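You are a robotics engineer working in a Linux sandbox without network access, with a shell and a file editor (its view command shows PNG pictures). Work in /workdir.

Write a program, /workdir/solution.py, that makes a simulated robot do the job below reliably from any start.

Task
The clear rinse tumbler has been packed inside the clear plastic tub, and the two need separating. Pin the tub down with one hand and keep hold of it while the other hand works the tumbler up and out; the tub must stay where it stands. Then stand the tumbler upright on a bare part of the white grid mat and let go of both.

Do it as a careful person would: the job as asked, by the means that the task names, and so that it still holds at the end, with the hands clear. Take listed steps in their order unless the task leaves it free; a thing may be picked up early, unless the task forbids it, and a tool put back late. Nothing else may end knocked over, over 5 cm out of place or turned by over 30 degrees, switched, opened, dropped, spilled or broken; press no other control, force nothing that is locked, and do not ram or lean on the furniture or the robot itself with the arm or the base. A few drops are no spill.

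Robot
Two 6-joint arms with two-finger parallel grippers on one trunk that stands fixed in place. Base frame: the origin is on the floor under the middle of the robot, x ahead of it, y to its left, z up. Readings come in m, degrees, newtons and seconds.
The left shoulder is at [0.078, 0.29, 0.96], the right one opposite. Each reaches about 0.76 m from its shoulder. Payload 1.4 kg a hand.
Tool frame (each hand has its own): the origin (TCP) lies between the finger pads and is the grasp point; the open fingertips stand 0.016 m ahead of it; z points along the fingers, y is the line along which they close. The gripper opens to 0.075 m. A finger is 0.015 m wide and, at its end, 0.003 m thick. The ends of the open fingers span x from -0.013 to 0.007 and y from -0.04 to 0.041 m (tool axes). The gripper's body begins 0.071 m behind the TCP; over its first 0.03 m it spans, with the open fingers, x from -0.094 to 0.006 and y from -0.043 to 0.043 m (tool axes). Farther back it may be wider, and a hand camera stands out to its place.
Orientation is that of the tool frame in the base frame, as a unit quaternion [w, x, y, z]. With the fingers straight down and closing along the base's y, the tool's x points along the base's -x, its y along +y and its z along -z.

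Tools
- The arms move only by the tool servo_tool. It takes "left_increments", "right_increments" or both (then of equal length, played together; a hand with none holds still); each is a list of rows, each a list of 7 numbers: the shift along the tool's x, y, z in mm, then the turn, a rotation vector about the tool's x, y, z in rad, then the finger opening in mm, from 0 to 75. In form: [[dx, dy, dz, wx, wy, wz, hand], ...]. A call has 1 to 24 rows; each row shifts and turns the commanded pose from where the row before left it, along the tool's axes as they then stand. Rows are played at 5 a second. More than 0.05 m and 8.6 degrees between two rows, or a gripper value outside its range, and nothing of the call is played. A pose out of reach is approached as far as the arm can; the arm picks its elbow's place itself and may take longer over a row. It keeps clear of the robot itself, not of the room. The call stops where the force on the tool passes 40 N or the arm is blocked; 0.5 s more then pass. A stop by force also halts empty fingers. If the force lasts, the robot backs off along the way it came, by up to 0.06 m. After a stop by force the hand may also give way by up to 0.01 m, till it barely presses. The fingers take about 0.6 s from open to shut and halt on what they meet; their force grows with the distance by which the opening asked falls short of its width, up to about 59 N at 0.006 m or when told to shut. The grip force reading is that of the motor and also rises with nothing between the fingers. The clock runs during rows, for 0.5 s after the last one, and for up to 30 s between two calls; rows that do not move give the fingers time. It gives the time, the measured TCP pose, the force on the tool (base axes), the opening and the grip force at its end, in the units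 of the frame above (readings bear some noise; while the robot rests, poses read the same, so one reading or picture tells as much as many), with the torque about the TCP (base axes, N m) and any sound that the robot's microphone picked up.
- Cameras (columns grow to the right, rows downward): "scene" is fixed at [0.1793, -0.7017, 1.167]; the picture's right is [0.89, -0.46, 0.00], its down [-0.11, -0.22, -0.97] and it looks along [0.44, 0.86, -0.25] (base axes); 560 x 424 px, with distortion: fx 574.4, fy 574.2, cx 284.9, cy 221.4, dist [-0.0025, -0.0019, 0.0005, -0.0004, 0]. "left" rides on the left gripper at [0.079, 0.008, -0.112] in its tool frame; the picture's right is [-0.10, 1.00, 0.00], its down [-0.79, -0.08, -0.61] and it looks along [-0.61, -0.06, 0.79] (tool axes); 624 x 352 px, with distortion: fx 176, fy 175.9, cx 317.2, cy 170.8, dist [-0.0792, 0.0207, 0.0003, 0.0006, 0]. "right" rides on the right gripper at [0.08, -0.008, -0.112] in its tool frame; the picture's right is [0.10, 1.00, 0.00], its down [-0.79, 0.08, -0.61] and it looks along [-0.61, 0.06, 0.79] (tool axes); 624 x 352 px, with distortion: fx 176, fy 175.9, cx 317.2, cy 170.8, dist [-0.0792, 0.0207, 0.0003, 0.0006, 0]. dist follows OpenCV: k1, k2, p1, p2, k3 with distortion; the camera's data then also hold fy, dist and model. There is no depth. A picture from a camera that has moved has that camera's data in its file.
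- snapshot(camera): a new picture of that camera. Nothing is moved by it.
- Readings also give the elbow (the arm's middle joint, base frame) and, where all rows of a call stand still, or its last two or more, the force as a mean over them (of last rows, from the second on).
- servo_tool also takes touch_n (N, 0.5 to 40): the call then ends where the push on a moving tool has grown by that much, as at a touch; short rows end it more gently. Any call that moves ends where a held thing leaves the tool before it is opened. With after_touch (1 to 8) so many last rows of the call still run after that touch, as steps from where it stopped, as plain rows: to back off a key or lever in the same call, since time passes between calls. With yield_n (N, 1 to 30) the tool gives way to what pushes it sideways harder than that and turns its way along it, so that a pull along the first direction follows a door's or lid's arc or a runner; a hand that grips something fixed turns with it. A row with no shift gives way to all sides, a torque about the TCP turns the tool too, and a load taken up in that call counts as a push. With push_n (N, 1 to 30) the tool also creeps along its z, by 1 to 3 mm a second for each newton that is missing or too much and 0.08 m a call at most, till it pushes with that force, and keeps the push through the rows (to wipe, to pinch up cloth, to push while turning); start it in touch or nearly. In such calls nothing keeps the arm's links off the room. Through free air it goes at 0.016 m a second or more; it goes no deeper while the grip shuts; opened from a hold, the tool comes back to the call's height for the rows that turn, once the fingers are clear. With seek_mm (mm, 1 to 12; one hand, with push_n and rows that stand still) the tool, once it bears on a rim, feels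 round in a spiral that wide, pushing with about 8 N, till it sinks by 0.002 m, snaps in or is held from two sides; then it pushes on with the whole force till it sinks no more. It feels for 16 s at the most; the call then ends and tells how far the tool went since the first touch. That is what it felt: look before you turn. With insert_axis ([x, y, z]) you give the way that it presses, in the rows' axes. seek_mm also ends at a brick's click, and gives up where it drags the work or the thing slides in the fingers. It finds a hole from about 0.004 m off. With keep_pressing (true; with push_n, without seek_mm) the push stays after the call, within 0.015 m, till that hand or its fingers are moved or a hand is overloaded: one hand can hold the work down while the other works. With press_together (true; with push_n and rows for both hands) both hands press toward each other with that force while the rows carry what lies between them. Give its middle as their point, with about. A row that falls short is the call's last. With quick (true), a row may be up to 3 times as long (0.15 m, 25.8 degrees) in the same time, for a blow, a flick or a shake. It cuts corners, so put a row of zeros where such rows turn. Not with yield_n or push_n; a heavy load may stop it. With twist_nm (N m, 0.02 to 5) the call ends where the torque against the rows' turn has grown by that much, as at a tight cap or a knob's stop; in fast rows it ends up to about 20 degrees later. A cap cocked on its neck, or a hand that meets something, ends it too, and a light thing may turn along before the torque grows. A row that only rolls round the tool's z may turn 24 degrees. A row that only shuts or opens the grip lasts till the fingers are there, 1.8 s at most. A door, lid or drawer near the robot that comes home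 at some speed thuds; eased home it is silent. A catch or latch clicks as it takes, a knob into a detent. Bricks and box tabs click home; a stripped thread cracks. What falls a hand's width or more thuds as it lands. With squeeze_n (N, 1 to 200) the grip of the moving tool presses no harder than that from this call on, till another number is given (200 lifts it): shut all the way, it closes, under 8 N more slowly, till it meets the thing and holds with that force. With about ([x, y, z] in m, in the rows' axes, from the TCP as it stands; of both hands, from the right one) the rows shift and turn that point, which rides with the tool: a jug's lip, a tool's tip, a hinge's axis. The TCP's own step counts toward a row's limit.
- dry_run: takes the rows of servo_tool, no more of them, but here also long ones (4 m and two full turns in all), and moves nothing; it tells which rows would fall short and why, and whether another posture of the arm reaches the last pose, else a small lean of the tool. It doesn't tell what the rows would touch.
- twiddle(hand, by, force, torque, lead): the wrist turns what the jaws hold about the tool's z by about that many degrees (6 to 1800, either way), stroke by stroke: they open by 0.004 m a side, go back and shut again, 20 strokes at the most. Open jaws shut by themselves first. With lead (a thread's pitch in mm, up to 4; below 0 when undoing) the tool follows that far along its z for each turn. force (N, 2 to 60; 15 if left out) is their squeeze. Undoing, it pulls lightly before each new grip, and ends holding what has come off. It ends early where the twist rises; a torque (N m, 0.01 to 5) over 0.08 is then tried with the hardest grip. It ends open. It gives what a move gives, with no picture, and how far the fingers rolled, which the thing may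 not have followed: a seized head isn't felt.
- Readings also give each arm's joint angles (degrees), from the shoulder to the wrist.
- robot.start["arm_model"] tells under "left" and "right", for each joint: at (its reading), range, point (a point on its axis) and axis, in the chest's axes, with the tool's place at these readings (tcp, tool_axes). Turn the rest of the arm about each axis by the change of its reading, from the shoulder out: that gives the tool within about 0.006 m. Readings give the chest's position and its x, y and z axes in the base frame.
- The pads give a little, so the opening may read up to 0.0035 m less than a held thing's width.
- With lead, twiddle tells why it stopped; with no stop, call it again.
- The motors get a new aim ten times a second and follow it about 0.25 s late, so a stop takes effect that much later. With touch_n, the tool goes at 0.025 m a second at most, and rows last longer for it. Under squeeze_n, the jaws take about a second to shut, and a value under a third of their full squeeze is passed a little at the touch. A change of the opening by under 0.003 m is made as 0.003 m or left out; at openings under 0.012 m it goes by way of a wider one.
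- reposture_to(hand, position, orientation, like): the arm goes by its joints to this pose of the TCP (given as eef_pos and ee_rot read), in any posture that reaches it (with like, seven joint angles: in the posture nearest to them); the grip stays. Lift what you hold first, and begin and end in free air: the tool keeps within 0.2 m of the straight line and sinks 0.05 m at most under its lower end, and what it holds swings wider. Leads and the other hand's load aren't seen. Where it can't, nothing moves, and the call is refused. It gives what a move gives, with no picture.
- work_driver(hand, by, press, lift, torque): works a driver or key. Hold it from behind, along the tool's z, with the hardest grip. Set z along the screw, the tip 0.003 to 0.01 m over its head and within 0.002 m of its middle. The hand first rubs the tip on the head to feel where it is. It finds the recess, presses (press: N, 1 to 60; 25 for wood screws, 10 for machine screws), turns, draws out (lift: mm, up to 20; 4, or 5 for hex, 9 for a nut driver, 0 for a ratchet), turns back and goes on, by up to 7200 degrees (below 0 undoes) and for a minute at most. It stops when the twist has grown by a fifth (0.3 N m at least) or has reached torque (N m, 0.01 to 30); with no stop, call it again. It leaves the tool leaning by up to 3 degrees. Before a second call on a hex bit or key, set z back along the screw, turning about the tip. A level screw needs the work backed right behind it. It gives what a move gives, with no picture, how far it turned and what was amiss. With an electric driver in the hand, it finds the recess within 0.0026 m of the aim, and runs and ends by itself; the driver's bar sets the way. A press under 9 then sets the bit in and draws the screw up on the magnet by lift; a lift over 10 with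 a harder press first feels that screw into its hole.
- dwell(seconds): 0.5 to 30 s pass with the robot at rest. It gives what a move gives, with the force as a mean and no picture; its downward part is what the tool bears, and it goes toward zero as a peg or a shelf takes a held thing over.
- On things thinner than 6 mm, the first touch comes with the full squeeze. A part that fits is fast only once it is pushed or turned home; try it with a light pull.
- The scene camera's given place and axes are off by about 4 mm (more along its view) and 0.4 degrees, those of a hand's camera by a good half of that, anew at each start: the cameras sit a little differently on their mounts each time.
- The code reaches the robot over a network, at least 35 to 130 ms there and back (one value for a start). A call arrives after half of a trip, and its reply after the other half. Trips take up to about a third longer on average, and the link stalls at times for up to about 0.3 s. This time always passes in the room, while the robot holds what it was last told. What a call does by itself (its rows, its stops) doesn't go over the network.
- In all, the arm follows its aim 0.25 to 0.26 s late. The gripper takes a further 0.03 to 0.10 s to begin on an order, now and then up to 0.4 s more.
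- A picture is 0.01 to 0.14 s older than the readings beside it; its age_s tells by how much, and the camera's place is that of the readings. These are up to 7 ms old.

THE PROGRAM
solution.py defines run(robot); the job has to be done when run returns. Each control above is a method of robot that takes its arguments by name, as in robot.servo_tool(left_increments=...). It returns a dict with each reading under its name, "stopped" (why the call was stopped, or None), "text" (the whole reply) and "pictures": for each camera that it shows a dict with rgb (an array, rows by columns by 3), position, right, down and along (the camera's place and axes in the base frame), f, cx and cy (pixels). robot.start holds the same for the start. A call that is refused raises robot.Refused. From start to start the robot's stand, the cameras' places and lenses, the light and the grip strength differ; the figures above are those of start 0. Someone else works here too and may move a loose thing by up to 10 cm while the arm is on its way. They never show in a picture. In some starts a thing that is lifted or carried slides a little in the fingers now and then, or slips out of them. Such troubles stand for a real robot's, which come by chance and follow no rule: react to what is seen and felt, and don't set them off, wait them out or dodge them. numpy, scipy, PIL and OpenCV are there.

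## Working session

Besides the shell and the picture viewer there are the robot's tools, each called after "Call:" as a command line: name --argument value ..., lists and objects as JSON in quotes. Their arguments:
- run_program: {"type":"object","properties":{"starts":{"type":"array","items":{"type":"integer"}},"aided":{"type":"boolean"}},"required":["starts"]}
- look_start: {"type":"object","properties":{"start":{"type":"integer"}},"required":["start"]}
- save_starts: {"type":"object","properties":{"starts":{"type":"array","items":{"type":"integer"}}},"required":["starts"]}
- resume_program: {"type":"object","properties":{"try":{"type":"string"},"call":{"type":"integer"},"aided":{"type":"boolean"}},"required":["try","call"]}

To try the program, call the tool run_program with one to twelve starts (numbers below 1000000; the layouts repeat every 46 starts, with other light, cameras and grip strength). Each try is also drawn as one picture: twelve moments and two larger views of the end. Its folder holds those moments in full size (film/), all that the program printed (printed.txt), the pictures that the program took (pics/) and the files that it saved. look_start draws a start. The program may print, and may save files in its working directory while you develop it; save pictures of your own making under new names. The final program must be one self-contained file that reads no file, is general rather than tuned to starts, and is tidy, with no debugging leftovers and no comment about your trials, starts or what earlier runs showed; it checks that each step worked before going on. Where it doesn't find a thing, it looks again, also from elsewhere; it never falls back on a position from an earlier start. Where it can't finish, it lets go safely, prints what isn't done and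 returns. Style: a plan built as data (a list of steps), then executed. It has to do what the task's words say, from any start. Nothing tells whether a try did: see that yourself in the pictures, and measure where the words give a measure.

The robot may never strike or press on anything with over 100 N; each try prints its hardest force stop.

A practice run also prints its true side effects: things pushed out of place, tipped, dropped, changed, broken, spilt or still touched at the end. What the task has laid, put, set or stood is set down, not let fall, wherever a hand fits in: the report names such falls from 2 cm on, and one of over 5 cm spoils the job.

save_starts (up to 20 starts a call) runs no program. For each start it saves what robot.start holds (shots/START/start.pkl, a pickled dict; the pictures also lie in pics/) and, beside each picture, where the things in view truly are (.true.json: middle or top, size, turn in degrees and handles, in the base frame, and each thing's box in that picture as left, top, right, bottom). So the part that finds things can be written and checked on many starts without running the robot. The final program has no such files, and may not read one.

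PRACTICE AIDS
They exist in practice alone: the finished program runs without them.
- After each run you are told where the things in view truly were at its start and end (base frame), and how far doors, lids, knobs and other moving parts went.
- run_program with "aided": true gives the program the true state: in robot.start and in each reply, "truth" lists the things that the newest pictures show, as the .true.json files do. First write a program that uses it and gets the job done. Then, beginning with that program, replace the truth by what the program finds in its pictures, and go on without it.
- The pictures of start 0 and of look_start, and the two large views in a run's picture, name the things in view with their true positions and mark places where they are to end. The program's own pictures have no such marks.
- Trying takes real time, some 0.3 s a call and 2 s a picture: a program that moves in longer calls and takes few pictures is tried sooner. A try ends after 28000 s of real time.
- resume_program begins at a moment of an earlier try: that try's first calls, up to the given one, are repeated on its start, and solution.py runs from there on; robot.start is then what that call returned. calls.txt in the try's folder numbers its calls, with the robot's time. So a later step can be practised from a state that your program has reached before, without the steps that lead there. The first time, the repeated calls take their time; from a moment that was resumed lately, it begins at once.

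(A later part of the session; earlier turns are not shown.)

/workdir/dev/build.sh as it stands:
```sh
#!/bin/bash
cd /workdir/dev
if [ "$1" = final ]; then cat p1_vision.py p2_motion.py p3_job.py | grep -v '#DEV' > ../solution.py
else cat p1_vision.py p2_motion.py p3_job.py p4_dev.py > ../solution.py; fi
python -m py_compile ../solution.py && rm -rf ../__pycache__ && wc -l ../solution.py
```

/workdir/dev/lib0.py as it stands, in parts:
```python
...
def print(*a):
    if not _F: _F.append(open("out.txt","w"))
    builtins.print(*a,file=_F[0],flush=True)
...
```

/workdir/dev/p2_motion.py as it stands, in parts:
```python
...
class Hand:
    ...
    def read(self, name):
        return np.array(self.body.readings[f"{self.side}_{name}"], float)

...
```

Call:
run_program --starts '[230,231,232,233,234,235,236,237,238,239,240,241]' --aided false

```text
start 230: the program ran to its end; ended at 115 s after 61 calls; force stops 0; side effects: none; picture: runs/036_start230/film.png
truly, at the start (base frame, m): box for scraps middle [0.495, -0.03, 0.79], turned 90.0 degrees; brush glass middle [0.495, -0.005, 0.811], turned 90.0 degrees; grid mat middle [0.704, 0.05, 0.761], turned 90.0 degrees; lid middle [0.42, -0.27, 0.773], turned 90.0 degrees; lid of the pale pink ink cube middle [0.653, 0.26, 0.778], turned 102.0 degrees; pale pink ink cube middle [0.653, 0.26, 0.772], turned 102.0 degrees
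truly, at the end (base frame, m): box for scraps middle [0.494, -0.034, 0.79], turned 92.0 degrees; brush glass middle [0.62, 0.17, 0.808], turned 89.0 degrees; grid mat middle [0.704, 0.05, 0.761], turned 90.0 degrees; lid of the pale pink ink cube middle [0.653, 0.26, 0.778], turned 102.0 degrees; pale pink ink cube middle [0.653, 0.26, 0.772], turned 102.0 degrees; sealed pack of lily dies middle [0.663, 0.297, 0.762], turned 86.0 degrees; lid middle [0.42, -0.27, 0.773], turned 90.0 degrees; oblong acrylic block middle [0.738, 0.152, 0.767], turned 83.0 degrees; solid lily stamp middle [0.705, 0.328, 0.763], turned 22.0 degrees; lid of the blush ink cube middle [0.696, -0.206, 0.776], turned 60.0 degrees; blush ink cube middle [0.696, -0.206, 0.77], turned 60.0 degrees; lily shading stamp middle [0.771, 0.32, 0.775], turned -66.0 degrees; square acrylic block middle [0.771, 0.32, 0.768], turned 114.0 degrees; bud cluster stamp middle [0.832, 0.193, 0.764], turned 62.0 degrees; lid of the clear case of red inks middle [0.739, -0.231, 0.781], turned to -0.0 degrees (shut 0.0, open 150.0); short border stamp middle [0.83, 0.162, 0.764], turned 152.0 degrees
truly, parts that move: lid of the clear case of red inks turns from 0 (shut) to 150 (open) degrees: -0 at the start, -0 to -0 on the way, -0 at the end
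The tumbler stands on the mat and the tub is where it stood.

start 231: the program ran to its end; ended at 109 s after 58 calls; force stops 0; side effects: none; picture: runs/036_start231/film.png
truly, at the start (base frame, m): box for scraps middle [0.395, -0.03, 0.79], turned 90.0 degrees; brush glass middle [0.395, -0.005, 0.811], turned 90.0 degrees; grid mat middle [0.604, 0.05, 0.761], turned 90.0 degrees; lid middle [0.32, -0.27, 0.773], turned 90.0 degrees; lid of the blush ink cube middle [0.596, -0.206, 0.776], turned 60.0 degrees; blush ink cube middle [0.596, -0.206, 0.77], turned 60.0 degrees; lid of the pale pink ink cube middle [0.553, 0.26, 0.778], turned 102.0 degrees; bar magnet middle [0.442, -0.461, 0.769], turned 90.0 degrees; pale pink ink cube middle [0.553, 0.26, 0.772], turned 102.0 degrees; lid of the clear case of red inks middle [0.639, -0.231, 0.781], turned to -0.0 degrees (shut 0.0, open 150.0); clear case of red inks middle [0.631, -0.226, 0.766], turned 60.0 degrees; lid of the vermilion ink cube middle [0.656, -0.241, 0.776], turned 150.0 degrees; clear door of the stamping platform middle [0.475, -0.481, 0.773], turned to -0.3 degrees (shut 0.0, open 170.0); white card panel middle [0.503, -0.461, 0.768], its own corners [[0.574, -0.514, 0.768], [0.573, -0.406, 0.768], [0.433, -0.407, 0.768], [0.434, -0.515, 0.768]], 100% lying open; vermilion ink cube middle [0.656, -0.241, 0.77], turned 150.0 degrees; sheet of card with two stamped lilies middle [0.636, -0.004, 0.762], its own corners [[0.774, -0.114, 0.762], [0.777, 0.101, 0.762], [0.498, 0.106, 0.762], [0.494, -0.11, 0.762]], 100% lying open
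truly, at the end (base frame, m): box for scraps middle [0.395, -0.028, 0.79], turned 91.0 degrees; brush glass middle [0.512, 0.17, 0.808], turned 84.0 degrees; grid mat middle [0.604, 0.05, 0.761], turned 90.0 degrees; lid of the pale pink ink cube middle [0.553, 0.26, 0.778], turned 102.0 degrees; pale pink ink cube middle [0.553, 0.26, 0.772], turned 102.0 degrees; sealed pack of lily dies middle [0.563, 0.297, 0.762], turned 86.0 degrees; lid middle [0.32, -0.27, 0.773], turned 90.0 degrees; oblong acrylic block middle [0.638, 0.152, 0.767], turned 83.0 degrees; solid lily stamp middle [0.605, 0.328, 0.763], turned 22.0 degrees; lid of the blush ink cube middle [0.596, -0.206, 0.776], turned 60.0 degrees; blush ink cube middle [0.596, -0.206, 0.77], turned 60.0 degrees; lily shading stamp middle [0.671, 0.32, 0.775], turned -66.0 degrees; square acrylic block middle [0.671, 0.32, 0.768], turned 114.0 degrees; long border stamp middle [0.712, 0.206, 0.765], turned 62.0 degrees; bud cluster stamp middle [0.732, 0.193, 0.764], turned 62.0 degrees; sheet of card with two stamped lilies middle [0.636, -0.004, 0.762], its own corners [[0.774, -0.115, 0.762], [0.777, 0.101, 0.762], [0.498, 0.106, 0.762], [0.494, -0.11, 0.762]], 100% lying open
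truly, parts that move: lid of the clear case of red inks turns from 0 (shut) to 150 (open) degrees: -0 at the start, -0 to -0 on the way, -0 at the end; clear door of the stamping platform turns from 0 (shut) to 170 (open) degrees: -0.3 at the start, -0.3 to -0.3 on the way, -0.3 at the end
The tumbler stands on the mat and the tub is where it stood.

start 232: the program ran to its end; ended at 101 s after 56 calls; force stops 0; side effects: none; picture: runs/036_start232/film.png
truly, at the start (base frame, m): box for scraps middle [0.445, 0.02, 0.79], turned 90.0 degrees; brush glass middle [0.445, 0.045, 0.811], turned 90.0 degrees; grid mat middle [0.654, 0.099, 0.761], turned 90.0 degrees; lid middle [0.37, -0.22, 0.773], turned 90.0 degrees; lid of the pale pink ink cube middle [0.603, 0.31, 0.778], turned 102.0 degrees; pale pink ink cube middle [0.603, 0.31, 0.772], turned 102.0 degrees; sealed pack of lily dies middle [0.613, 0.346, 0.762], turned 86.0 degrees
truly, at the end (base frame, m): box for scraps middle [0.447, 0.03, 0.79], turned 90.0 degrees; brush glass middle [0.574, 0.22, 0.808], turned 84.0 degrees; grid mat middle [0.654, 0.099, 0.761], turned 90.0 degrees; lid of the pale pink ink cube middle [0.603, 0.31, 0.778], turned 102.0 degrees; pale pink ink cube middle [0.603, 0.31, 0.772], turned 102.0 degrees; sealed pack of lily dies middle [0.613, 0.346, 0.762], turned 86.0 degrees; lid middle [0.37, -0.22, 0.773], turned 90.0 degrees; oblong acrylic block middle [0.688, 0.202, 0.767], turned 82.0 degrees; solid lily stamp middle [0.655, 0.378, 0.763], turned 22.0 degrees; lily shading stamp middle [0.722, 0.37, 0.775], turned -66.0 degrees; lid of the blush ink cube middle [0.646, -0.157, 0.776], turned 60.0 degrees; square acrylic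 block middle [0.721, 0.37, 0.768], turned 114.0 degrees; blush ink cube middle [0.646, -0.157, 0.77], turned 60.0 degrees; long border stamp middle [0.762, 0.256, 0.765], turned 62.0 degrees; bud cluster stamp middle [0.782, 0.243, 0.764], turned 62.0 degrees; short border stamp middle [0.78, 0.212, 0.764], turned 152.0 degrees
truly, parts that move: lid of the clear case of red inks turns from 0 (shut) to 150 (open) degrees: -0 at the start, -0 to -0 on the way, -0 at the end
The tumbler stands on the mat and the tub is where it stood.

start 233: the program ran to its end; ended at 108 s after 58 calls; force stops 0; side effects: none; picture: runs/036_start233/film.png
truly, at the start (base frame, m): box for scraps middle [0.445, -0.08, 0.79], turned 90.0 degrees; brush glass middle [0.445, -0.055, 0.811], turned 90.0 degrees; grid mat middle [0.654, -0.001, 0.761], turned 90.0 degrees; lid middle [0.37, -0.32, 0.773], turned 90.0 degrees; lid of the pale pink ink cube middle [0.603, 0.21, 0.778], turned 102.0 degrees; pale pink ink cube middle [0.603, 0.21, 0.772], turned 102.0 degrees; lid of the blush ink cube middle [0.646, -0.257, 0.776], turned 60.0 degrees; blush ink cube middle [0.646, -0.257, 0.77], turned 60.0 degrees
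truly, at the end (base frame, m): box for scraps middle [0.445, -0.078, 0.79], turned 91.0 degrees; brush glass middle [0.565, 0.12, 0.808], turned 90.0 degrees; grid mat middle [0.654, -0.001, 0.761], turned 90.0 degrees; lid of the pale pink ink cube middle [0.603, 0.21, 0.778], turned 102.0 degrees; pale pink ink cube middle [0.603, 0.21, 0.772], turned 102.0 degrees; sealed pack of lily dies middle [0.613, 0.246, 0.762], turned 86.0 degrees; lid middle [0.37, -0.32, 0.773], turned 90.0 degrees; oblong acrylic block middle [0.688, 0.102, 0.767], turned 82.0 degrees; solid lily stamp middle [0.655, 0.278, 0.763], turned 22.0 degrees; lid of the blush ink cube middle [0.646, -0.257, 0.776], turned 60.0 degrees; lily shading stamp middle [0.722, 0.27, 0.775], turned -66.0 degrees; blush ink cube middle [0.646, -0.257, 0.77], turned 60.0 degrees; square acrylic block middle [0.721, 0.27, 0.768], turned 114.0 degrees; long border stamp middle [0.762, 0.156, 0.765], turned 62.0 degrees; bud cluster stamp middle [0.782, 0.143, 0.764], turned 62.0 degrees; short border stamp middle [0.78, 0.112, 0.764], turned 152.0 degrees
truly, parts that move: lid of the clear case of red inks turns from 0 (shut) to 150 (open) degrees: -0 at the start, -0 to -0 on the way, -0 at the end
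The tumbler stands on the mat and the tub is where it stood.

start 234: the program ran to its end; ended at 105 s after 57 calls; force stops 0; side effects: none; picture: runs/036_start234/film.png
truly, at the start (base frame, m): box for scraps middle [0.445, -0.03, 0.79], turned 90.0 degrees; brush glass middle [0.445, -0.005, 0.811], turned 90.0 degrees; grid mat middle [0.654, 0.05, 0.761], turned 90.0 degrees; lid middle [0.37, -0.27, 0.773], turned 90.0 degrees; lid of the blush ink cube middle [0.646, -0.206, 0.776], turned 60.0 degrees; blush ink cube middle [0.646, -0.206, 0.77], turned 60.0 degrees; bar magnet middle [0.492, -0.461, 0.769], turned 90.0 degrees
truly, at the end (base frame, m): box for scraps middle [0.443, -0.031, 0.79], turned 91.0 degrees; brush glass middle [0.569, 0.168, 0.808], turned 86.0 degrees; grid mat middle [0.654, 0.05, 0.761], turned 90.0 degrees; lid of the pale pink ink cube middle [0.603, 0.26, 0.778], turned 102.0 degrees; pale pink ink cube middle [0.603, 0.26, 0.772], turned 102.0 degrees; sealed pack of lily dies middle [0.613, 0.297, 0.762], turned 86.0 degrees; lid middle [0.37, -0.27, 0.773], turned 90.0 degrees; oblong acrylic block middle [0.688, 0.152, 0.767], turned 83.0 degrees; solid lily stamp middle [0.655, 0.328, 0.763], turned 22.0 degrees; lily shading stamp middle [0.721, 0.32, 0.775], turned -66.0 degrees; lid of the blush ink cube middle [0.646, -0.206, 0.776], turned 60.0 degrees; square acrylic block middle [0.721, 0.32, 0.768], turned 114.0 degrees; blush ink cube middle [0.646, -0.206, 0.77], turned 60.0 degrees; long border stamp middle [0.762, 0.206, 0.765], turned 62.0 degrees; bud cluster stamp middle [0.782, 0.193, 0.764], turned 62.0 degrees; short border stamp middle [0.78, 0.162, 0.764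], turned 152.0 degrees
truly, parts that move: lid of the clear case of red inks turns from 0 (shut) to 150 (open) degrees: -0 at the start, -0 to -0 on the way, -0 at the end
The tumbler stands on the mat and the tub is where it stood.

start 235: the program ran to its end; ended at 111 s after 61 calls; force stops 0; side effects: none; picture: runs/036_start235/film.png
truly, at the start (base frame, m): box for scraps middle [0.495, -0.03, 0.79], turned 90.0 degrees; brush glass middle [0.495, -0.005, 0.811], turned 90.0 degrees; grid mat middle [0.704, 0.05, 0.761], turned 90.0 degrees; lid middle [0.42, -0.27, 0.773], turned 90.0 degrees
truly, at the end (base frame, m): box for scraps middle [0.496, -0.03, 0.79], turned 91.0 degrees; brush glass middle [0.621, 0.162, 0.808], turned 89.0 degrees; grid mat middle [0.704, 0.05, 0.761], turned 90.0 degrees; lid of the pale pink ink cube middle [0.653, 0.26, 0.778], turned 102.0 degrees; pale pink ink cube middle [0.653, 0.26, 0.772], turned 102.0 degrees; sealed pack of lily dies middle [0.663, 0.297, 0.762], turned 86.0 degrees; lid middle [0.42, -0.27, 0.773], turned 90.0 degrees; oblong acrylic block middle [0.738, 0.152, 0.767], turned 83.0 degrees; solid lily stamp middle [0.705, 0.328, 0.763], turned 22.0 degrees; lily shading stamp middle [0.771, 0.32, 0.775], turned -66.0 degrees; square acrylic block middle [0.771, 0.32, 0.768], turned 114.0 degrees; lid of the blush ink cube middle [0.696, -0.206, 0.776], turned 60.0 degrees; blush ink cube middle [0.696, -0.206, 0.77], turned 60.0 degrees; long border stamp middle [0.812, 0.206, 0.765], turned 62.0 degrees; bud cluster stamp middle [0.832, 0.193, 0.764], turned 62.0 degrees; short border stamp middle [0.83, 0.162, 0.764], turned 152.0 degrees
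truly, parts that move: lid of the clear case of red inks turns from 0 (shut) to 150 (open) degrees: -0 at the start, -0 to -0 on the way, -0 at the end; clear door of the stamping platform turns from 0 (shut) to 170 (open) degrees: -0.3 at the start, -0.3 to -0.3 on the way, -0.3 at the end
The tumbler stands on the mat and the tub is where it stood.

start 236: the program ran to its end; ended at 109 s after 56 calls; force stops 0; side effects: none; picture: runs/036_start236/film.png
truly, at the start (base frame, m): box for scraps middle [0.395, -0.03, 0.79], turned 90.0 degrees; brush glass middle [0.395, -0.005, 0.811], turned 90.0 degrees; grid mat middle [0.604, 0.049, 0.761], turned 90.0 degrees; lid middle [0.32, -0.27, 0.773], turned 90.0 degrees; lid of the pale pink ink cube middle [0.553, 0.26, 0.778], turned 102.0 degrees; pale pink ink cube middle [0.553, 0.26, 0.772], turned 102.0 degrees; lid of the blush ink cube middle [0.596, -0.207, 0.776], turned 60.0 degrees; blush ink cube middle [0.596, -0.207, 0.77], turned 60.0 degrees; sealed pack of lily dies middle [0.563, 0.296, 0.762], turned 86.0 degrees
truly, at the end (base frame, m): box for scraps middle [0.395, -0.026, 0.79], turned 90.0 degrees; brush glass middle [0.508, 0.172, 0.808], turned 82.0 degrees; grid mat middle [0.604, 0.049, 0.761], turned 90.0 degrees; lid of the pale pink ink cube middle [0.553, 0.26, 0.778], turned 102.0 degrees; pale pink ink cube middle [0.553, 0.26, 0.772], turned 102.0 degrees; sealed pack of lily dies middle [0.563, 0.296, 0.762], turned 86.0 degrees; lid middle [0.32, -0.27, 0.773], turned 90.0 degrees; oblong acrylic block middle [0.638, 0.152, 0.767], turned 82.0 degrees; solid lily stamp middle [0.605, 0.328, 0.763], turned 22.0 degrees; lid of the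 blush ink cube middle [0.596, -0.207, 0.776], turned 60.0 degrees; blush ink cube middle [0.596, -0.207, 0.77], turned 60.0 degrees; lily shading stamp middle [0.672, 0.32, 0.775], turned -66.0 degrees; square acrylic block middle [0.671, 0.32, 0.768], turned 114.0 degrees; long border stamp middle [0.712, 0.206, 0.765], turned 62.0 degrees; sheet of card with two stamped lilies middle [0.636, -0.005, 0.762], its own corners [[0.774, -0.115, 0.762], [0.777, 0.101, 0.762], [0.498, 0.105, 0.762], [0.494, -0.11, 0.762]], 100% lying open; bud cluster stamp middle [0.732, 0.193, 0.764], turned 62.0 degrees
truly, parts that move: lid of the clear case of red inks turns from 0 (shut) to 150 (open) degrees: -0 at the start, -0 to -0 on the way, -0 at the end; clear door of the stamping platform turns from 0 (shut) to 170 (open) degrees: -0.3 at the start, -0.3 to -0.3 on the way, -0.3 at the end
The tumbler stands on the mat and the tub is where it stood.

start 237: the program ran to its end; ended at 111 s after 62 calls; force stops 0; side effects: none; picture: runs/036_start237/film.png
truly, at the start (base frame, m): box for scraps middle [0.445, 0.02, 0.79], turned 90.0 degrees; brush glass middle [0.445, 0.045, 0.811], turned 90.0 degrees; grid mat middle [0.654, 0.1, 0.761], turned 90.0 degrees; lid middle [0.37, -0.22, 0.773], turned 90.0 degrees; lid of the pale pink ink cube middle [0.603, 0.31, 0.778], turned 102.0 degrees; pale pink ink cube middle [0.603, 0.31, 0.772], turned 102.0 degrees
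truly, at the end (base frame, m): box for scraps middle [0.443, 0.019, 0.79], turned 93.0 degrees; brush glass middle [0.582, 0.217, 0.808], turned 102.0 degrees; grid mat middle [0.654, 0.1, 0.761], turned 90.0 degrees; lid of the pale pink ink cube middle [0.603, 0.31, 0.778], turned 102.0 degrees; pale pink ink cube middle [0.603, 0.31, 0.772], turned 102.0 degrees; sealed pack of lily dies middle [0.613, 0.347, 0.762], turned 86.0 degrees; lid middle [0.37, -0.22, 0.773], turned 90.0 degrees; oblong acrylic block middle [0.688, 0.202, 0.767], turned 83.0 degrees; solid lily stamp middle [0.654, 0.378, 0.763], turned 22.0 degrees; lily shading stamp middle [0.721, 0.37, 0.775], turned -66.0 degrees; lid of the blush ink cube middle [0.646, -0.156, 0.776], turned 60.0 degrees; square acrylic block middle [0.721, 0.37, 0.768], turned 114.0 degrees; blush ink cube middle [0.646, -0.156, 0.77], turned 60.0 degrees; long border stamp middle [0.762, 0.256, 0.765], turned 62.0 degrees; bud cluster stamp middle [0.782, 0.243, 0.764], turned 62.0 degrees; short border stamp middle [0.78, 0.212, 0.764], turned 152.0 degrees
truly, parts that move: lid of the clear case of red inks turns from 0 (shut) to 150 (open) degrees: -0 at the start, -0 to -0 on the way, -0 at the end; clear door of the stamping platform turns from 0 (shut) to 170 (open) degrees: -0.3 at the start, -0.3 to -0.3 on the way, -0.3 at the end
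The tumbler stands on the mat and the tub is where it stood.

start 238: the program ran to its end; ended at 110 s after 59 calls; force stops 0; side effects: none; picture: runs/036_start238/film.png
truly, at the start (base frame, m): box for scraps middle [0.445, -0.08, 0.79], turned 90.0 degrees; brush glass middle [0.445, -0.055, 0.811], turned 90.0 degrees; grid mat middle [0.654, -0.001, 0.761], turned 90.0 degrees; lid middle [0.37, -0.32, 0.773], turned 90.0 degrees; lid of the pale pink ink cube middle [0.603, 0.21, 0.778], turned 102.0 degrees; lid of the blush ink cube middle [0.646, -0.257, 0.776], turned 60.0 degrees; pale pink ink cube middle [0.603, 0.21, 0.772], turned 102.0 degrees; blush ink cube middle [0.646, -0.257, 0.77], turned 60.0 degrees
truly, at the end (base frame, m): box for scraps middle [0.443, -0.08, 0.79], turned 91.0 degrees; brush glass middle [0.567, 0.116, 0.808], turned 91.0 degrees; grid mat middle [0.654, -0.001, 0.761], turned 90.0 degrees; lid of the pale pink ink cube middle [0.603, 0.21, 0.778], turned 102.0 degrees; pale pink ink cube middle [0.603, 0.21, 0.772], turned 102.0 degrees; sealed pack of lily dies middle [0.613, 0.246, 0.762], turned 86.0 degrees; lid middle [0.37, -0.32, 0.773], turned 90.0 degrees; oblong acrylic block middle [0.688, 0.102, 0.767], turned 82.0 degrees; solid lily stamp middle [0.655, 0.278, 0.763], turned 22.0 degrees; lid of the blush ink cube middle [0.646, -0.257, 0.776], turned 60.0 degrees; lily shading stamp middle [0.722, 0.27, 0.775], turned -66.0 degrees; square acrylic block middle [0.721, 0.27, 0.768], turned 114.0 degrees; blush ink cube middle [0.646, -0.257, 0.77], turned 60.0 degrees; long border stamp middle [0.762, 0.156, 0.765], turned 62.0 degrees; bud cluster stamp middle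 [0.782, 0.143, 0.764], turned 62.0 degrees; short border stamp middle [0.78, 0.112, 0.764], turned 152.0 degrees
truly, parts that move: lid of the clear case of red inks turns from 0 (shut) to 150 (open) degrees: -0 at the start, -0 to -0 on the way, -0 at the end
The tumbler stands on the mat and the tub is where it stood.

start 239: the program ran to its end; ended at 104 s after 56 calls; force stops 0; side effects: none; picture: runs/036_start239/film.png
truly, at the start (base frame, m): box for scraps middle [0.445, -0.03, 0.79], turned 90.0 degrees; brush glass middle [0.445, -0.005, 0.811], turned 90.0 degrees; grid mat middle [0.654, 0.05, 0.761], turned 90.0 degrees; lid middle [0.37, -0.27, 0.773], turned 90.0 degrees; lid of the blush ink cube middle [0.646, -0.206, 0.776], turned 60.0 degrees; blush ink cube middle [0.646, -0.206, 0.77], turned 60.0 degrees; bar magnet middle [0.492, -0.461, 0.769], turned 90.0 degrees
truly, at the end (base frame, m): box for scraps middle [0.446, -0.027, 0.79], turned 90.0 degrees; brush glass middle [0.58, 0.169, 0.808], turned 90.0 degrees; grid mat middle [0.654, 0.05, 0.761], turned 90.0 degrees; lid of the pale pink ink cube middle [0.603, 0.26, 0.778], turned 102.0 degrees; pale pink ink cube middle [0.603, 0.26, 0.772], turned 102.0 degrees; sealed pack of lily dies middle [0.613, 0.297, 0.762], turned 86.0 degrees; lid middle [0.37, -0.27, 0.773], turned 90.0 degrees; oblong acrylic block middle [0.688, 0.152, 0.767], turned 83.0 degrees; solid lily stamp middle [0.655, 0.328, 0.763], turned 22.0 degrees; lid of the blush ink cube middle [0.646, -0.206, 0.776], turned 60.0 degrees; blush ink cube middle [0.646, -0.206, 0.77], turned 60.0 degrees; lily shading stamp middle [0.721, 0.32, 0.775], turned -66.0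 degrees; square acrylic block middle [0.721, 0.32, 0.768], turned 114.0 degrees; long border stamp middle [0.762, 0.206, 0.765], turned 62.0 degrees; sheet of card with two stamped lilies middle [0.686, -0.004, 0.762], its own corners [[0.824, -0.115, 0.762], [0.827, 0.101, 0.762], [0.548, 0.106, 0.762], [0.544, -0.11, 0.762]], 100% lying open; bud cluster stamp middle [0.782, 0.193, 0.764], turned 62.0 degrees
truly, parts that move: lid of the clear case of red inks turns from 0 (shut) to 150 (open) degrees: -0 at the start, -0 to -0 on the way, -0 at the end
The tumbler stands on the mat and the tub is where it stood.

start 240: the program ran to its end; ended at 109 s after 59 calls; force stops 0; side effects: none; picture: runs/036_start240/film.png
truly, at the start (base frame, m): box for scraps middle [0.495, -0.03, 0.79], turned 90.0 degrees; brush glass middle [0.495, -0.005, 0.811], turned 90.0 degrees; grid mat middle [0.704, 0.05, 0.761], turned 90.0 degrees; lid middle [0.42, -0.27, 0.773], turned 90.0 degrees; lid of the pale pink ink cube middle [0.653, 0.26, 0.778], turned 102.0 degrees; pale pink ink cube middle [0.653, 0.26, 0.772], turned 102.0 degrees
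truly, at the end (base frame, m): box for scraps middle [0.496, -0.029, 0.79], turned 90.0 degrees; brush glass middle [0.626, 0.167, 0.808], turned 85.0 degrees; grid mat middle [0.704, 0.05, 0.761], turned 90.0 degrees; lid of the pale pink ink cube middle [0.653, 0.26, 0.778], turned 102.0 degrees; pale pink ink cube middle [0.653, 0.26, 0.772], turned 102.0 degrees; sealed pack of lily dies middle [0.663, 0.297, 0.762], turned 86.0 degrees; lid middle [0.42, -0.27, 0.773], turned 90.0 degrees; oblong acrylic block middle [0.738, 0.152, 0.767], turned 83.0 degrees; solid lily stamp middle [0.705, 0.328, 0.763], turned 22.0 degrees; lily shading stamp middle [0.771, 0.32, 0.775], turned -66.0 degrees; lid of the blush ink cube middle [0.696, -0.206, 0.776], turned 60.0 degrees; square acrylic block middle [0.771, 0.32, 0.768], turned 114.0 degrees; blush ink cube middle [0.696, -0.206, 0.77], turned 60.0 degrees; long border stamp middle [0.812, 0.206, 0.765], turned 62.0 degrees; bud cluster stamp middle [0.832, 0.193, 0.764], turned 62.0 degrees; short border stamp middle [0.83, 0.162, 0.764], turned 152.0 degrees
truly, parts that move: lid of the clear case of red inks turns from 0 (shut) to 150 (open) degrees: -0 at the start, -0 to -0 on the way, -0 at the end; clear door of the stamping platform turns from 0 (shut) to 170 (open) degrees: -0.3 at the start, -0.3 to -0.3 on the way, -0.3 at the end
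The tumbler stands on the mat and the tub is where it stood.

start 241: the program ran to its end; ended at 114 s after 61 calls; force stops 0; side effects: none; picture: runs/036_start241/film.png
truly, at the start (base frame, m): box for scraps middle [0.395, -0.03, 0.79], turned 90.0 degrees; brush glass middle [0.395, -0.005, 0.811], turned 90.0 degrees; grid mat middle [0.604, 0.049, 0.761], turned 90.0 degrees; lid middle [0.32, -0.27, 0.773], turned 90.0 degrees; lid of the pale pink ink cube middle [0.553, 0.26, 0.778], turned 102.0 degrees; pale pink ink cube middle [0.553, 0.26, 0.772], turned 102.0 degrees; sealed pack of lily dies middle [0.563, 0.296, 0.762], turned 86.0 degrees; oblong acrylic block middle [0.638, 0.152, 0.767], turned 82.0 degrees; lid of the blush ink cube middle [0.596, -0.207, 0.776], turned 60.0 degrees; solid lily stamp middle [0.605, 0.328, 0.763], turned 22.0 degrees; blush ink cube middle [0.596, -0.207, 0.77], turned 60.0 degrees
truly, at the end (base frame, m): box for scraps middle [0.395, -0.031, 0.79], turned 90.0 degrees; brush glass middle [0.508, 0.168, 0.808], turned 81.0 degrees; grid mat middle [0.604, 0.049, 0.761], turned 90.0 degrees; lid of the pale pink ink cube middle [0.553, 0.26, 0.778], turned 102.0 degrees; pale pink ink cube middle [0.553, 0.26, 0.772], turned 102.0 degrees; sealed pack of lily dies middle [0.563, 0.296, 0.762], turned 86.0 degrees; lid middle [0.32, -0.27, 0.773], turned 90.0 degrees; oblong acrylic block middle [0.638, 0.152, 0.767], turned 82.0 degrees; solid lily stamp middle [0.605, 0.328, 0.763], turned 22.0 degrees; lid of the blush ink cube middle [0.596, -0.207, 0.776], turned 60.0 degrees; blush ink cube middle [0.596, -0.207, 0.77], turned 60.0 degrees; lily shading stamp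 middle [0.672, 0.32, 0.775], turned -66.0 degrees; square acrylic block middle [0.671, 0.32, 0.768], turned 114.0 degrees; long border stamp middle [0.712, 0.206, 0.765], turned 62.0 degrees; sheet of card with two stamped lilies middle [0.636, -0.005, 0.762], its own corners [[0.774, -0.115, 0.762], [0.777, 0.101, 0.762], [0.498, 0.105, 0.762], [0.494, -0.11, 0.762]], 100% lying open; lid of the clear case of red inks middle [0.639, -0.231, 0.781], turned to -0.0 degrees (shut 0.0, open 150.0)
truly, parts that move: lid of the clear case of red inks turns from 0 (shut) to 150 (open) degrees: -0 at the start, -0 to -0 on the way, -0 at the end; clear door of the stamping platform turns from 0 (shut) to 170 (open) degrees: -0.3 at the start, -0.3 to -0.3 on the way, -0.3 at the end
The tumbler stands on the mat and the tub is where it stood.
```

View /workdir/runs/036_start232/film.png

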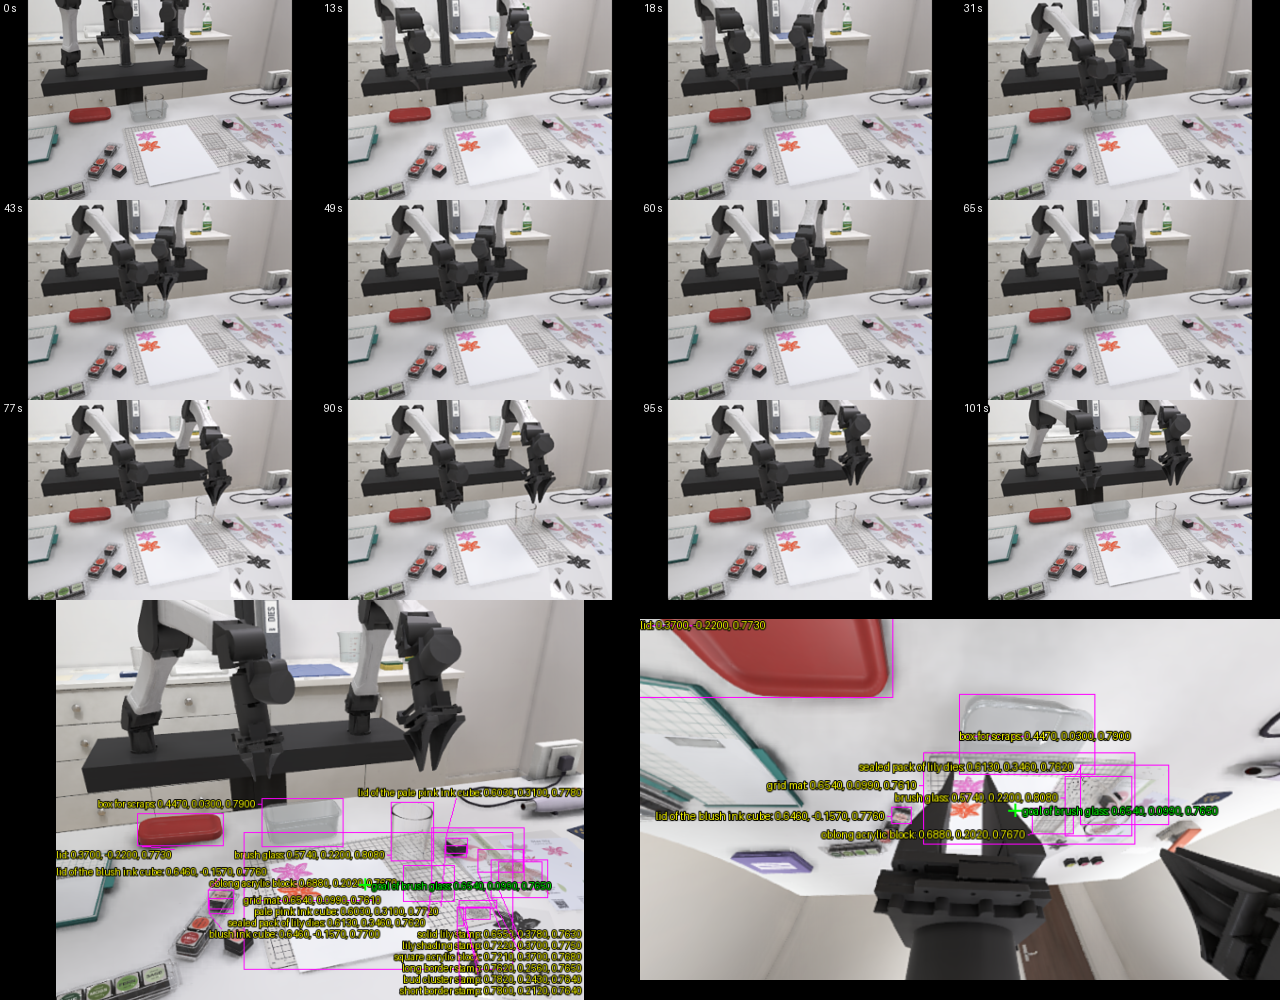

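```bash
cd /workdir && ls runs/036_start232 runs/036_start232/film runs/036_start232/pics && cat runs/036_start232/calls.txt | cut -c1-200 | head -70; for d in runs/036_*; do echo $d $(cat $d/printed.txt); done
```

```text
runs/036_start232:
calls.txt
film
film.png
pics
printed.txt
solution.py

runs/036_start232/film:
00_0s.png
01_13s.png
02_18s.png
03_31s.png
04_43s.png
05_49s.png
06_60s.png
07_65s.png
08_77s.png
09_90s.png
10_95s.png
11_101s.png

runs/036_start232/pics:
000_left.json
000_left.png
000_right.json
000_right.png
000_scene.json
000_scene.png
002_left.json
002_left.png
005_left.json
005_left.png
007_left.json
007_left.png
011_left.json
011_left.png
014_left.json
014_left.png
019_right.json
019_right.png
021_right.json
021_right.png
049_left.json
049_left.png
052_left.json
052_left.png
065_left.json
065_left.png
073_right.json
073_right.png
1 1.9 s servo_tool
2 2.0 s snapshot
3 7.5 s servo_tool
4 7.5 s snapshot
5 9.9 s servo_tool
6 10.0 s snapshot
7 12.9 s servo_tool
8 15.1 s servo_tool
9 15.2 s snapshot
10 18.1 s servo_tool
11 18.2 s snapshot
12 21.4 s servo_tool
13 22.6 s servo_tool
14 24.4 s servo_tool
15 24.4 s snapshot
16 26.6 s servo_tool
17 26.7 s snapshot
18 29.2 s servo_tool
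19 31.0 s servo_tool
20 32.3 s servo_tool
21 33.8 s servo_tool
22 36.0 s servo_tool
23 37.2 s servo_tool
24 40.4 s servo_tool
25 43.1 s servo_tool
26 45.9 s servo_tool
27 48.7 s servo_tool
28 51.5 s servo_tool
29 54.2 s servo_tool
30 57.0 s servo_tool
31 59.8 s servo_tool
32 62.6 s servo_tool
33 65.3 s servo_tool
34 66.9 s servo_tool
35 68.7 s servo_tool
36 71.3 s servo_tool
37 71.3 s snapshot
38 73.9 s servo_tool
39 75.5 s servo_tool
40 75.5 s snapshot
41 77.5 s servo_tool
42 79.6 s servo_tool
43 81.2 s servo_tool
44 83.0 s servo_tool
45 85.0 s servo_tool
46 86.2 s servo_tool
47 87.7 s servo_tool
48 89.7 s servo_tool
49 91.3 s servo_tool
50 91.4 s snapshot
51 94.8 s servo_tool
52 96.4 s servo_tool
53 98.4 s servo_tool
54 100.0 s servo_tool
55 100.9 s servo_tool
56 101.0 s snapshot
runs/036_start230 The tumbler stands on the mat and the tub is where it stood.
runs/036_start231 The tumbler stands on the mat and the tub is where it stood.
runs/036_start232 The tumbler stands on the mat and the tub is where it stood.
runs/036_start233 The tumbler stands on the mat and the tub is where it stood.
runs/036_start234 The tumbler stands on the mat and the tub is where it stood.
runs/036_start235 The tumbler stands on the mat and the tub is where it stood.
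runs/036_start236 The tumbler stands on the mat and the tub is where it stood.
runs/036_start237 The tumbler stands on the mat and the tub is where it stood.
runs/036_start238 The tumbler stands on the mat and the tub is where it stood.
runs/036_start239 The tumbler stands on the mat and the tub is where it stood.
runs/036_start240 The tumbler stands on the mat and the tub is where it stood.
runs/036_start241 The tumbler stands on the mat and the tub is where it stood.
```

```bash
cd /workdir && cat dev/p4_dev.py && cat dev/summ.py && cat dev/out.sh && grep -n '#DEV' dev/p[123]*.py
```

```text
import pickle as _pickle, traceback as _tb, time as _time
np.set_printoptions(precision=4, suppress=True, linewidth=220)
_LOG = []; _OUT = []; _ST = {}
def say(*a):
    if not _OUT: _OUT.append(open("out.txt", "w"))
    print(*a, file=_OUT[0], flush=True)
def _truth():
    t = {x['name']: x for x in _ST.get('truth', [])}
    return ' '.join(f"{k[:3]}{t[k]['centre']} y{t[k].get('yaw')} t{t[k].get('tilt')}" for k in ('brush glass', 'box for scraps') if k in t)
def note(hand, tag, goal=None, angles=None):
    r = hand.body.readings; s = hand.side; p = hand.pose
    e = '' if goal is None else f"e{((p.position - goal.position) * 1000).round(1)} {np.degrees(turn_of(p.rotation @ goal.rotation.T)).round(1)}"
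    say(f"  #{_ST['n']} {r['time']:.1f} {s[0]} {tag} {p.position} {e} F{r[s + '_force']} w{r[s + '_grip_width']} g{r[s + '_grasp_force']}", r.get('sound', ''), _truth())
    _LOG.append(('note', dict(side=s, tag=tag, angles=hand.angles, want=angles, drag=hand.drag, bias=hand.bias, load=hand.load, command=hand.command._asdict(), skew=hand.skew, step=_ST.get('step'))))
def _gap(job):
    import re
    h = job.picker; d = (1000 * h.command.rotation.T @ (0.003 * job.tub.length_axis)).tolist()
    t = h.body.robot._r.dry_run(**{h.side + '_increments': [d + [0, 0, 0, 0]] * 24})['text']
    m = [int(x) for x in re.findall(r'row (\d+): ', t)]
    say('   gap', 3 * min(m) if m else 99)
_INJ = []
def _inject(job, where):
    if _INJ and _INJ[0][0] == where:
        _INJ.pop(0)[1](job)
class _Spy:
    def __init__(s, robot):
        s._r = robot; s.start = robot.start; s.Refused = robot.Refused; _LOG.append(('start', robot.start)); _ST['n'] = 0
    def __getattr__(s, name):
        def call(**kw):
            r = getattr(s._r, name)(**kw); _ST['n'] += 1
            _LOG.append((f"{_ST.get('step')}:{name}", r))
            if r.get('truth'): _ST['truth'] = r['truth']
            odd = {k: v for k, v in r.items() if not k.startswith(('left_', 'right_', 'chest', 'left joints', 'right joints')) and k not in ('time', 'text', 'truth', 'pictures') and v}
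            if odd: say('      ODD', odd)
            return r
        return call
_say = say
def say(*a):
    if a and isinstance(a[0], str) and a[0] == 'STEP': _ST['step'] = a[1]
    _say(*a)
_run = run
def run(robot):
    try:
        _run(_Spy(robot))
    except Exception:
        say(_tb.format_exc()); raise
    finally:
        say('cpu', _time.process_time())
        _pickle.dump(_LOG, open('log.pkl', 'wb'))
import sys,glob,re,pickle,numpy as np
def sq(l): return re.sub(r'\s+',' ',l).replace('[ ','[').replace(' ]',']').strip()
for d in sorted(sum([glob.glob(f'/workdir/runs/{a}_*') for a in sys.argv[1:]],[])):
    T=[sq(l) for l in open(d+'/out.txt').read().splitlines()]
    g=lambda k:[l[len(k):].strip() for l in T if l.startswith(k)]
    P=[l.split()[:2] for l in g('pull')]
    tm=[l.split()[1] for l in T if l.startswith('#')]
    print=lambda *a:sys.stdout.write(' '.join(map(str,a)).replace("'",'')+'\n')
    print('==',d.split('/')[-1],'t',tm[-1:],'tilt',g('tilt'),'gap',g('gap'),'pull',len(P),P[-2:],'chosen',[l.split()[-1] for l in g('chosen')],'room',[l.split()[0] for l in g('room')],'matz',g('mat z'))
    print('   close',[l.split('] ',2)[-1] for l in g('close')],'down',[' '.join(l.split()[:3]) for l in g('down')],'stands',g('stands'),'tub',g('tub'))
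    for l in T:
        if 'sound' in l and 'ODD' in l or 'Error' in l or 'TROUBLE' in l: print('  ',l[:220])
#!/bin/bash
sed 's/array//g; s/np.float64//g; s/  */ /g' /workdir/runs/$1/out.txt
dev/p1_vision.py:472:        self.grid = grid  #DEV
dev/p2_motion.py:146:        note(self, 'move', goal, angles)  #DEV
dev/p2_motion.py:189:        note(self, 'pinch')  #DEV
dev/p2_motion.py:207:        note(self, 'open')  #DEV
dev/p2_motion.py:218:        say('   look', self.side, 'skew', np.degrees(turn_of(self.skew)).round(1))  #DEV
dev/p3_job.py:28:            say('   sight', tumbler.rim, np.degrees(tumbler.axis[:2]).round(1), round(tumbler.score, 2))  #DEV
dev/p3_job.py:33:                say('   tubfit', tub.foot, tub.length_axis[:2].round(3), round(tub.score, 2))  #DEV
dev/p3_job.py:129:            say('   close', found[0].rim, np.degrees(found[0].axis[:2]).round(1), round(found[0].score, 2), (shift * 1000).round(1))  #DEV
dev/p3_job.py:154:            say('    pull', round(pull, 1), round(risen * 1000, 1), self.holder.read('force'), ((self.holder.pose.position - pinned_at) * 1000).round(1))  #DEV
dev/p3_job.py:181:            say('    down', round(depth * 1000), round(hand.read("force")[2] - hanging, 1), round(held_up_by * 1000, 1), _truth()[:26])  #DEV
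dev/p3_job.py:209:                say('   place', place)  #DEV
dev/p3_job.py:216:                    say('   chosen', place, round(mat.room_at(place), 4))  #DEV
dev/p3_job.py:224:        say('   tilt', np.degrees(tilt).round())  #DEV
dev/p3_job.py:249:        _gap(self)  #DEV
dev/p3_job.py:260:        _inject(self, 'loose')  #DEV
dev/p3_job.py:262:        _inject(self, 'half')  #DEV
dev/p3_job.py:270:            _inject(self, 'over tub')  #DEV
dev/p3_job.py:272:            _inject(self, 'beside')  #DEV
dev/p3_job.py:275:            say('   room', round(mat.room_at(self.place), 4), round(mat.z, 4), next(mat.places(self.place, 0.01), None))  #DEV
dev/p3_job.py:278:                _inject(self, 'over place')  #DEV
dev/p3_job.py:287:        say('   mat z', round(mat.z, 4), round(self.place[2], 4))  #DEV
dev/p3_job.py:294:        say('   stands', (offset * 1000).round(1), np.degrees(self.tumbler.lean).round(1))  #DEV
dev/p3_job.py:307:            say('   tub', ((tub.foot - self.tub.foot) * 1000).round(1), round(tub.score, 2))  #DEV
dev/p3_job.py:361:        say('STEP', names[index])  #DEV
dev/p3_job.py:366:            say('TROUBLE', names[index], trouble)  #DEV
```

```bash
cd /workdir && ls runs | tail -60 | tr '\n' ' '; echo; dev/out.sh 032_start153 2>/dev/null | cut -c1-230 | head -5; ls runs | cut -c1-3 | uniq -c
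```

```text
026_start127 026_start128 026_start129 026_start130 026_start131 026_start132 026_start133 027_start130 027_start131 027_start132 027_start134 027_start135 027_start136 027_start137 027_start138 028_start127 028_start132 028_start134 028_start137 028_start138 028_start139 029_start138 030_start138 031_start138 031_start140 031_start141 031_start143 031_start148 032_start150 032_start151 032_start152 032_start153 032_start154 032_start155 033_start153 033_start156 033_start157 033_start158 033_start160 033_start161 034_start153 034_start163 034_start164 034_start167 035_start158 035_start163 035_start164 035_start167 036_start230 036_start231 036_start232 036_start233 036_start234 036_start235 036_start236 036_start237 036_start238 036_start239 036_start240 036_start241 
STEP find the tumbler
 #1 2.0 l move [0.389 0.1402 0.9696] e[-1. 0.2 -0.4] [-0.1 0. 0.1] F[4.8, -2.4, 2.7] w0.0262 g0.1 bru[0.495, -0.005, 0.811] y90.0 t0 box[0.495, -0.03, 0.79] y90.0 t0
 look left skew [-0.7 -3.9 -1.7]
 sight [0.4967 0.0045 0.8513] [-0. 0.] 0.83 [ 0.5365 -0.0152 0.7543] [ 0.894 -0.447] 0.47
STEP find a bare part of the mat
      1 004
      1 005
      3 006
     10 007
      1 008
      1 009
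      1 010
      1 011
      1 012
      1 013
      1 014
      1 015
      4 016
      4 017
      1 018
      1 019
      6 020
      1 021
      1 022
      1 023
      1 024
      8 025
      8 026
      8 027
      6 028
      1 029
      1 030
      5 031
      6 032
      6 033
      4 034
      4 035
     12 036
```

```bash
cd /workdir && cat > dev/drift.py <<'E'
import sys,glob,re,numpy as np
for d in sorted(sum([glob.glob(f'/workdir/runs/{a}_*') for a in sys.argv[1:]],[])):
    try: T=open(d+'/out.txt').read().splitlines()
    except FileNotFoundError: continue
    step=None;b0=None;last=None;out=[]
    for l in T:
        if l.startswith('STEP'): step=l[5:]
        m=re.search(r'box\[([^\]]*)\] y(\S+) t(\S+)',l)
        if m and '#' in l:
            b=np.array([float(x) for x in m[1].split(',')]+[float(m[2])/1000])
            if b0 is None: b0=last=b
            if np.abs(b-last).max()>0.0015:
                w=l.split(); out.append(f"{step[:9]}/{w[0]}{w[2]}{w[3][0]}:{((b-b0)*1000).round().astype(int)[[0,1,3]].tolist()}".replace(' ','')); last=b
    if b0 is not None: print(d[14:],'  '.join(out[:9]))
E
python dev/drift.py 020 026 027 028 031 032 033
```

```text
020_start116 drawthe/#24lm:[2,-1,1]  carryit/#41lo:[5,3,1]
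020_start117 drawthe/#51lm:[2,0,1]
020_start118 drawthe/#23lm:[2,1,1]  setitdo/#44lm:[4,1,2]
020_start119 
020_start120 pinthet/#18rp:[0,-2,1]  drawthe/#28lm:[2,-2,1]  setitdo/#46lm:[4,-2,1]
020_start121 pinthet/#19rp:[0,-2,0]  drawthe/#26lm:[1,-1,2]  letgoof/#51rm:[3,1,2]
026_start125 
026_start127 pinthet/#22rp:[10,-1,-9]  drawthe/#34lm:[9,-2,-7]
026_start128 pinthet/#19rp:[2,-4,-2]  takehold/#21lp:[4,-3,-3]  drawthe/#26lm:[2,-3,-1]  letgoof/#49lm:[2,-5,0]
026_start129 pinthet/#21rp:[0,-2,0]
026_start130 pinthet/#19rp:[5,3,-4]  takehold/#21lp:[8,3,-6]  drawthe/#31lm:[8,2,-4]  drawthe/#40lm:[6,2,-3]
026_start131 pinthet/#19rp:[4,1,-3]  takehold/#21lp:[7,1,-7]  drawthe/#25lm:[6,1,-5]  carryit/#40lm:[10,4,-5]
026_start132 pinthet/#21rp:[0,-4,0]  carryit/#41lm:[2,-5,0]
026_start133 pinthet/#20rp:[0,-2,0]  takehold/#22lp:[3,0,-3]  drawthe/#27lm:[2,0,-1]
027_start130 pinthet/#19rp:[0,2,0]  takehold/#21lp:[4,4,-3]  drawthe/#29lm:[3,3,-1]
027_start131 takehold/#21lp:[2,1,-1]
027_start132 pinthet/#20rp:[-10,-5,6]  takehold/#22lp:[-11,-6,8]  drawthe/#26lm:[-13,-7,9]  drawthe/#36lm:[-11,-8,8]  letgoof/#60rm:[-12,-10,7]
027_start134 pinthet/#20rp:[-15,2,12]  takehold/#22lp:[-17,-4,18]  drawthe/#24lm:[-17,-6,20]  drawthe/#27lm:[-16,-6,18]  drawthe/#30lm:[-14,-5,17]  drawthe/#36lm:[-12,-5,15]  carryit/#41lm:[-10,-5,15]  setitdo/#63lm:[-8,-5,14]  carryit/#103lm:[-6,-5,14]
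027_start135 pinthet/#22rp:[-5,-2,4]  takehold/#24lp:[-6,-4,7]  drawthe/#38lm:[-4,-4,6]
027_start136 pinthet/#19rp:[-2,0,2]
027_start137 pinthet/#19rp:[-16,1,12]  takehold/#21lp:[-17,-1,14]  drawthe/#24lm:[-19,-2,16]  drawthe/#29lm:[-17,-2,15]  drawthe/#35lm:[-15,-2,14]
027_start138 pinthet/#34rp:[-7,-1,8]  drawthe/#38lm:[-10,-4,11]  drawthe/#46lm:[-9,-5,11]  drawthe/#50lm:[-7,-5,10]  carryit/#64ro:[-6,-6,10]
028_start127 pinthet/#20rp:[6,0,-4]  takehold/#22lp:[8,0,-6]  drawthe/#24lm:[8,0,-4]  drawthe/#30lm:[6,-1,-3]  letgoof/#52rm:[7,-2,-1]
028_start132 pinthet/#20rp:[-1,-3,1]
028_start134 pinthet/#19rp:[-3,3,3]  takehold/#21lp:[-2,2,1]
028_start137 takehold/#21lp:[2,0,-3]  drawthe/#27lm:[1,0,-1]  drawthe/#32lm:[-1,0,0]
028_start138 reachfor/#23lm:[2,-1,-2]  carryit/#76lm:[1,-3,-1]
028_start139 
031_start138 pinthet/#23rp:[0,-2,0]
031_start140 pinthet/#22rp:[6,-3,-4]  takehold/#24lp:[9,-1,-6]  drawthe/#27lm:[8,-2,-4]  drawthe/#35lm:[7,-3,-2]  letgoof/#51lo:[7,-5,-2]
031_start141 pinthet/#21rp:[0,4,0]  takehold/#23lp:[2,5,-2]  drawthe/#28lm:[1,4,0]  letgoof/#53ro:[1,6,1]
031_start143 pinthet/#22rp:[-1,0,2]  letgoof/#50lo:[1,0,3]
031_start148 pinthet/#22rp:[0,3,1]  letgoof/#51lo:[1,5,2]
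032_start150 pinthet/#21rp:[-1,-5,1]  takehold/#23lp:[1,-4,-1]  drawthe/#27lm:[0,-4,1]
032_start151 carryit/#40lm:[1,2,1]  letgoof/#71rm:[3,4,0]
032_start152 drawthe/#29lm:[0,1,2]
032_start153 pinthet/#24rp:[-11,3,12]  takehold/#26lp:[-12,-2,17]  drawthe/#30lm:[-10,-2,16]  drawthe/#39lo:[-7,-2,15]
032_start154 pinthet/#19rp:[-1,3,1]  reachfor/#46lm:[0,5,1]  letgoof/#69rm:[1,7,1]
032_start155 pinthet/#22rp:[0,2,1]
033_start153 pinthet/#21rp:[0,3,1]  carryit/#41lm:[2,3,0]  findthe/#110lm:[4,3,1]
033_start156 pinthet/#21rp:[2,0,-2]  takehold/#23lp:[4,0,-3]  drawthe/#31lm:[2,0,-1]  drawthe/#62lm:[1,-2,0]
033_start157 pinthet/#21rp:[2,2,-2]  takehold/#23lp:[4,2,-3]  drawthe/#27lm:[3,1,-1]  carryit/#39lm:[-4,8,3]  letgoof/#53lm:[-2,8,2]  letgoof/#57ro:[-2,8,3]
033_start158 pinthet/#23rp:[0,3,0]  takehold/#25lp:[2,4,-1]  drawthe/#37lm:[1,4,1]  letgoof/#77lo:[3,5,0]  letgoof/#82ro:[5,7,0]
033_start160 pinthet/#21rp:[2,3,-2]  takehold/#23lp:[4,4,-3]  drawthe/#27lm:[3,4,-1]  takehold/#51lp:[5,4,-1]  letgoof/#74rm:[7,6,0]
033_start161 takehold/#23lp:[3,0,-3]  drawthe/#30lm:[1,-1,-1]
```

```bash
cd /workdir && dev/build.sh
```

```text
1172 ../solution.py
```

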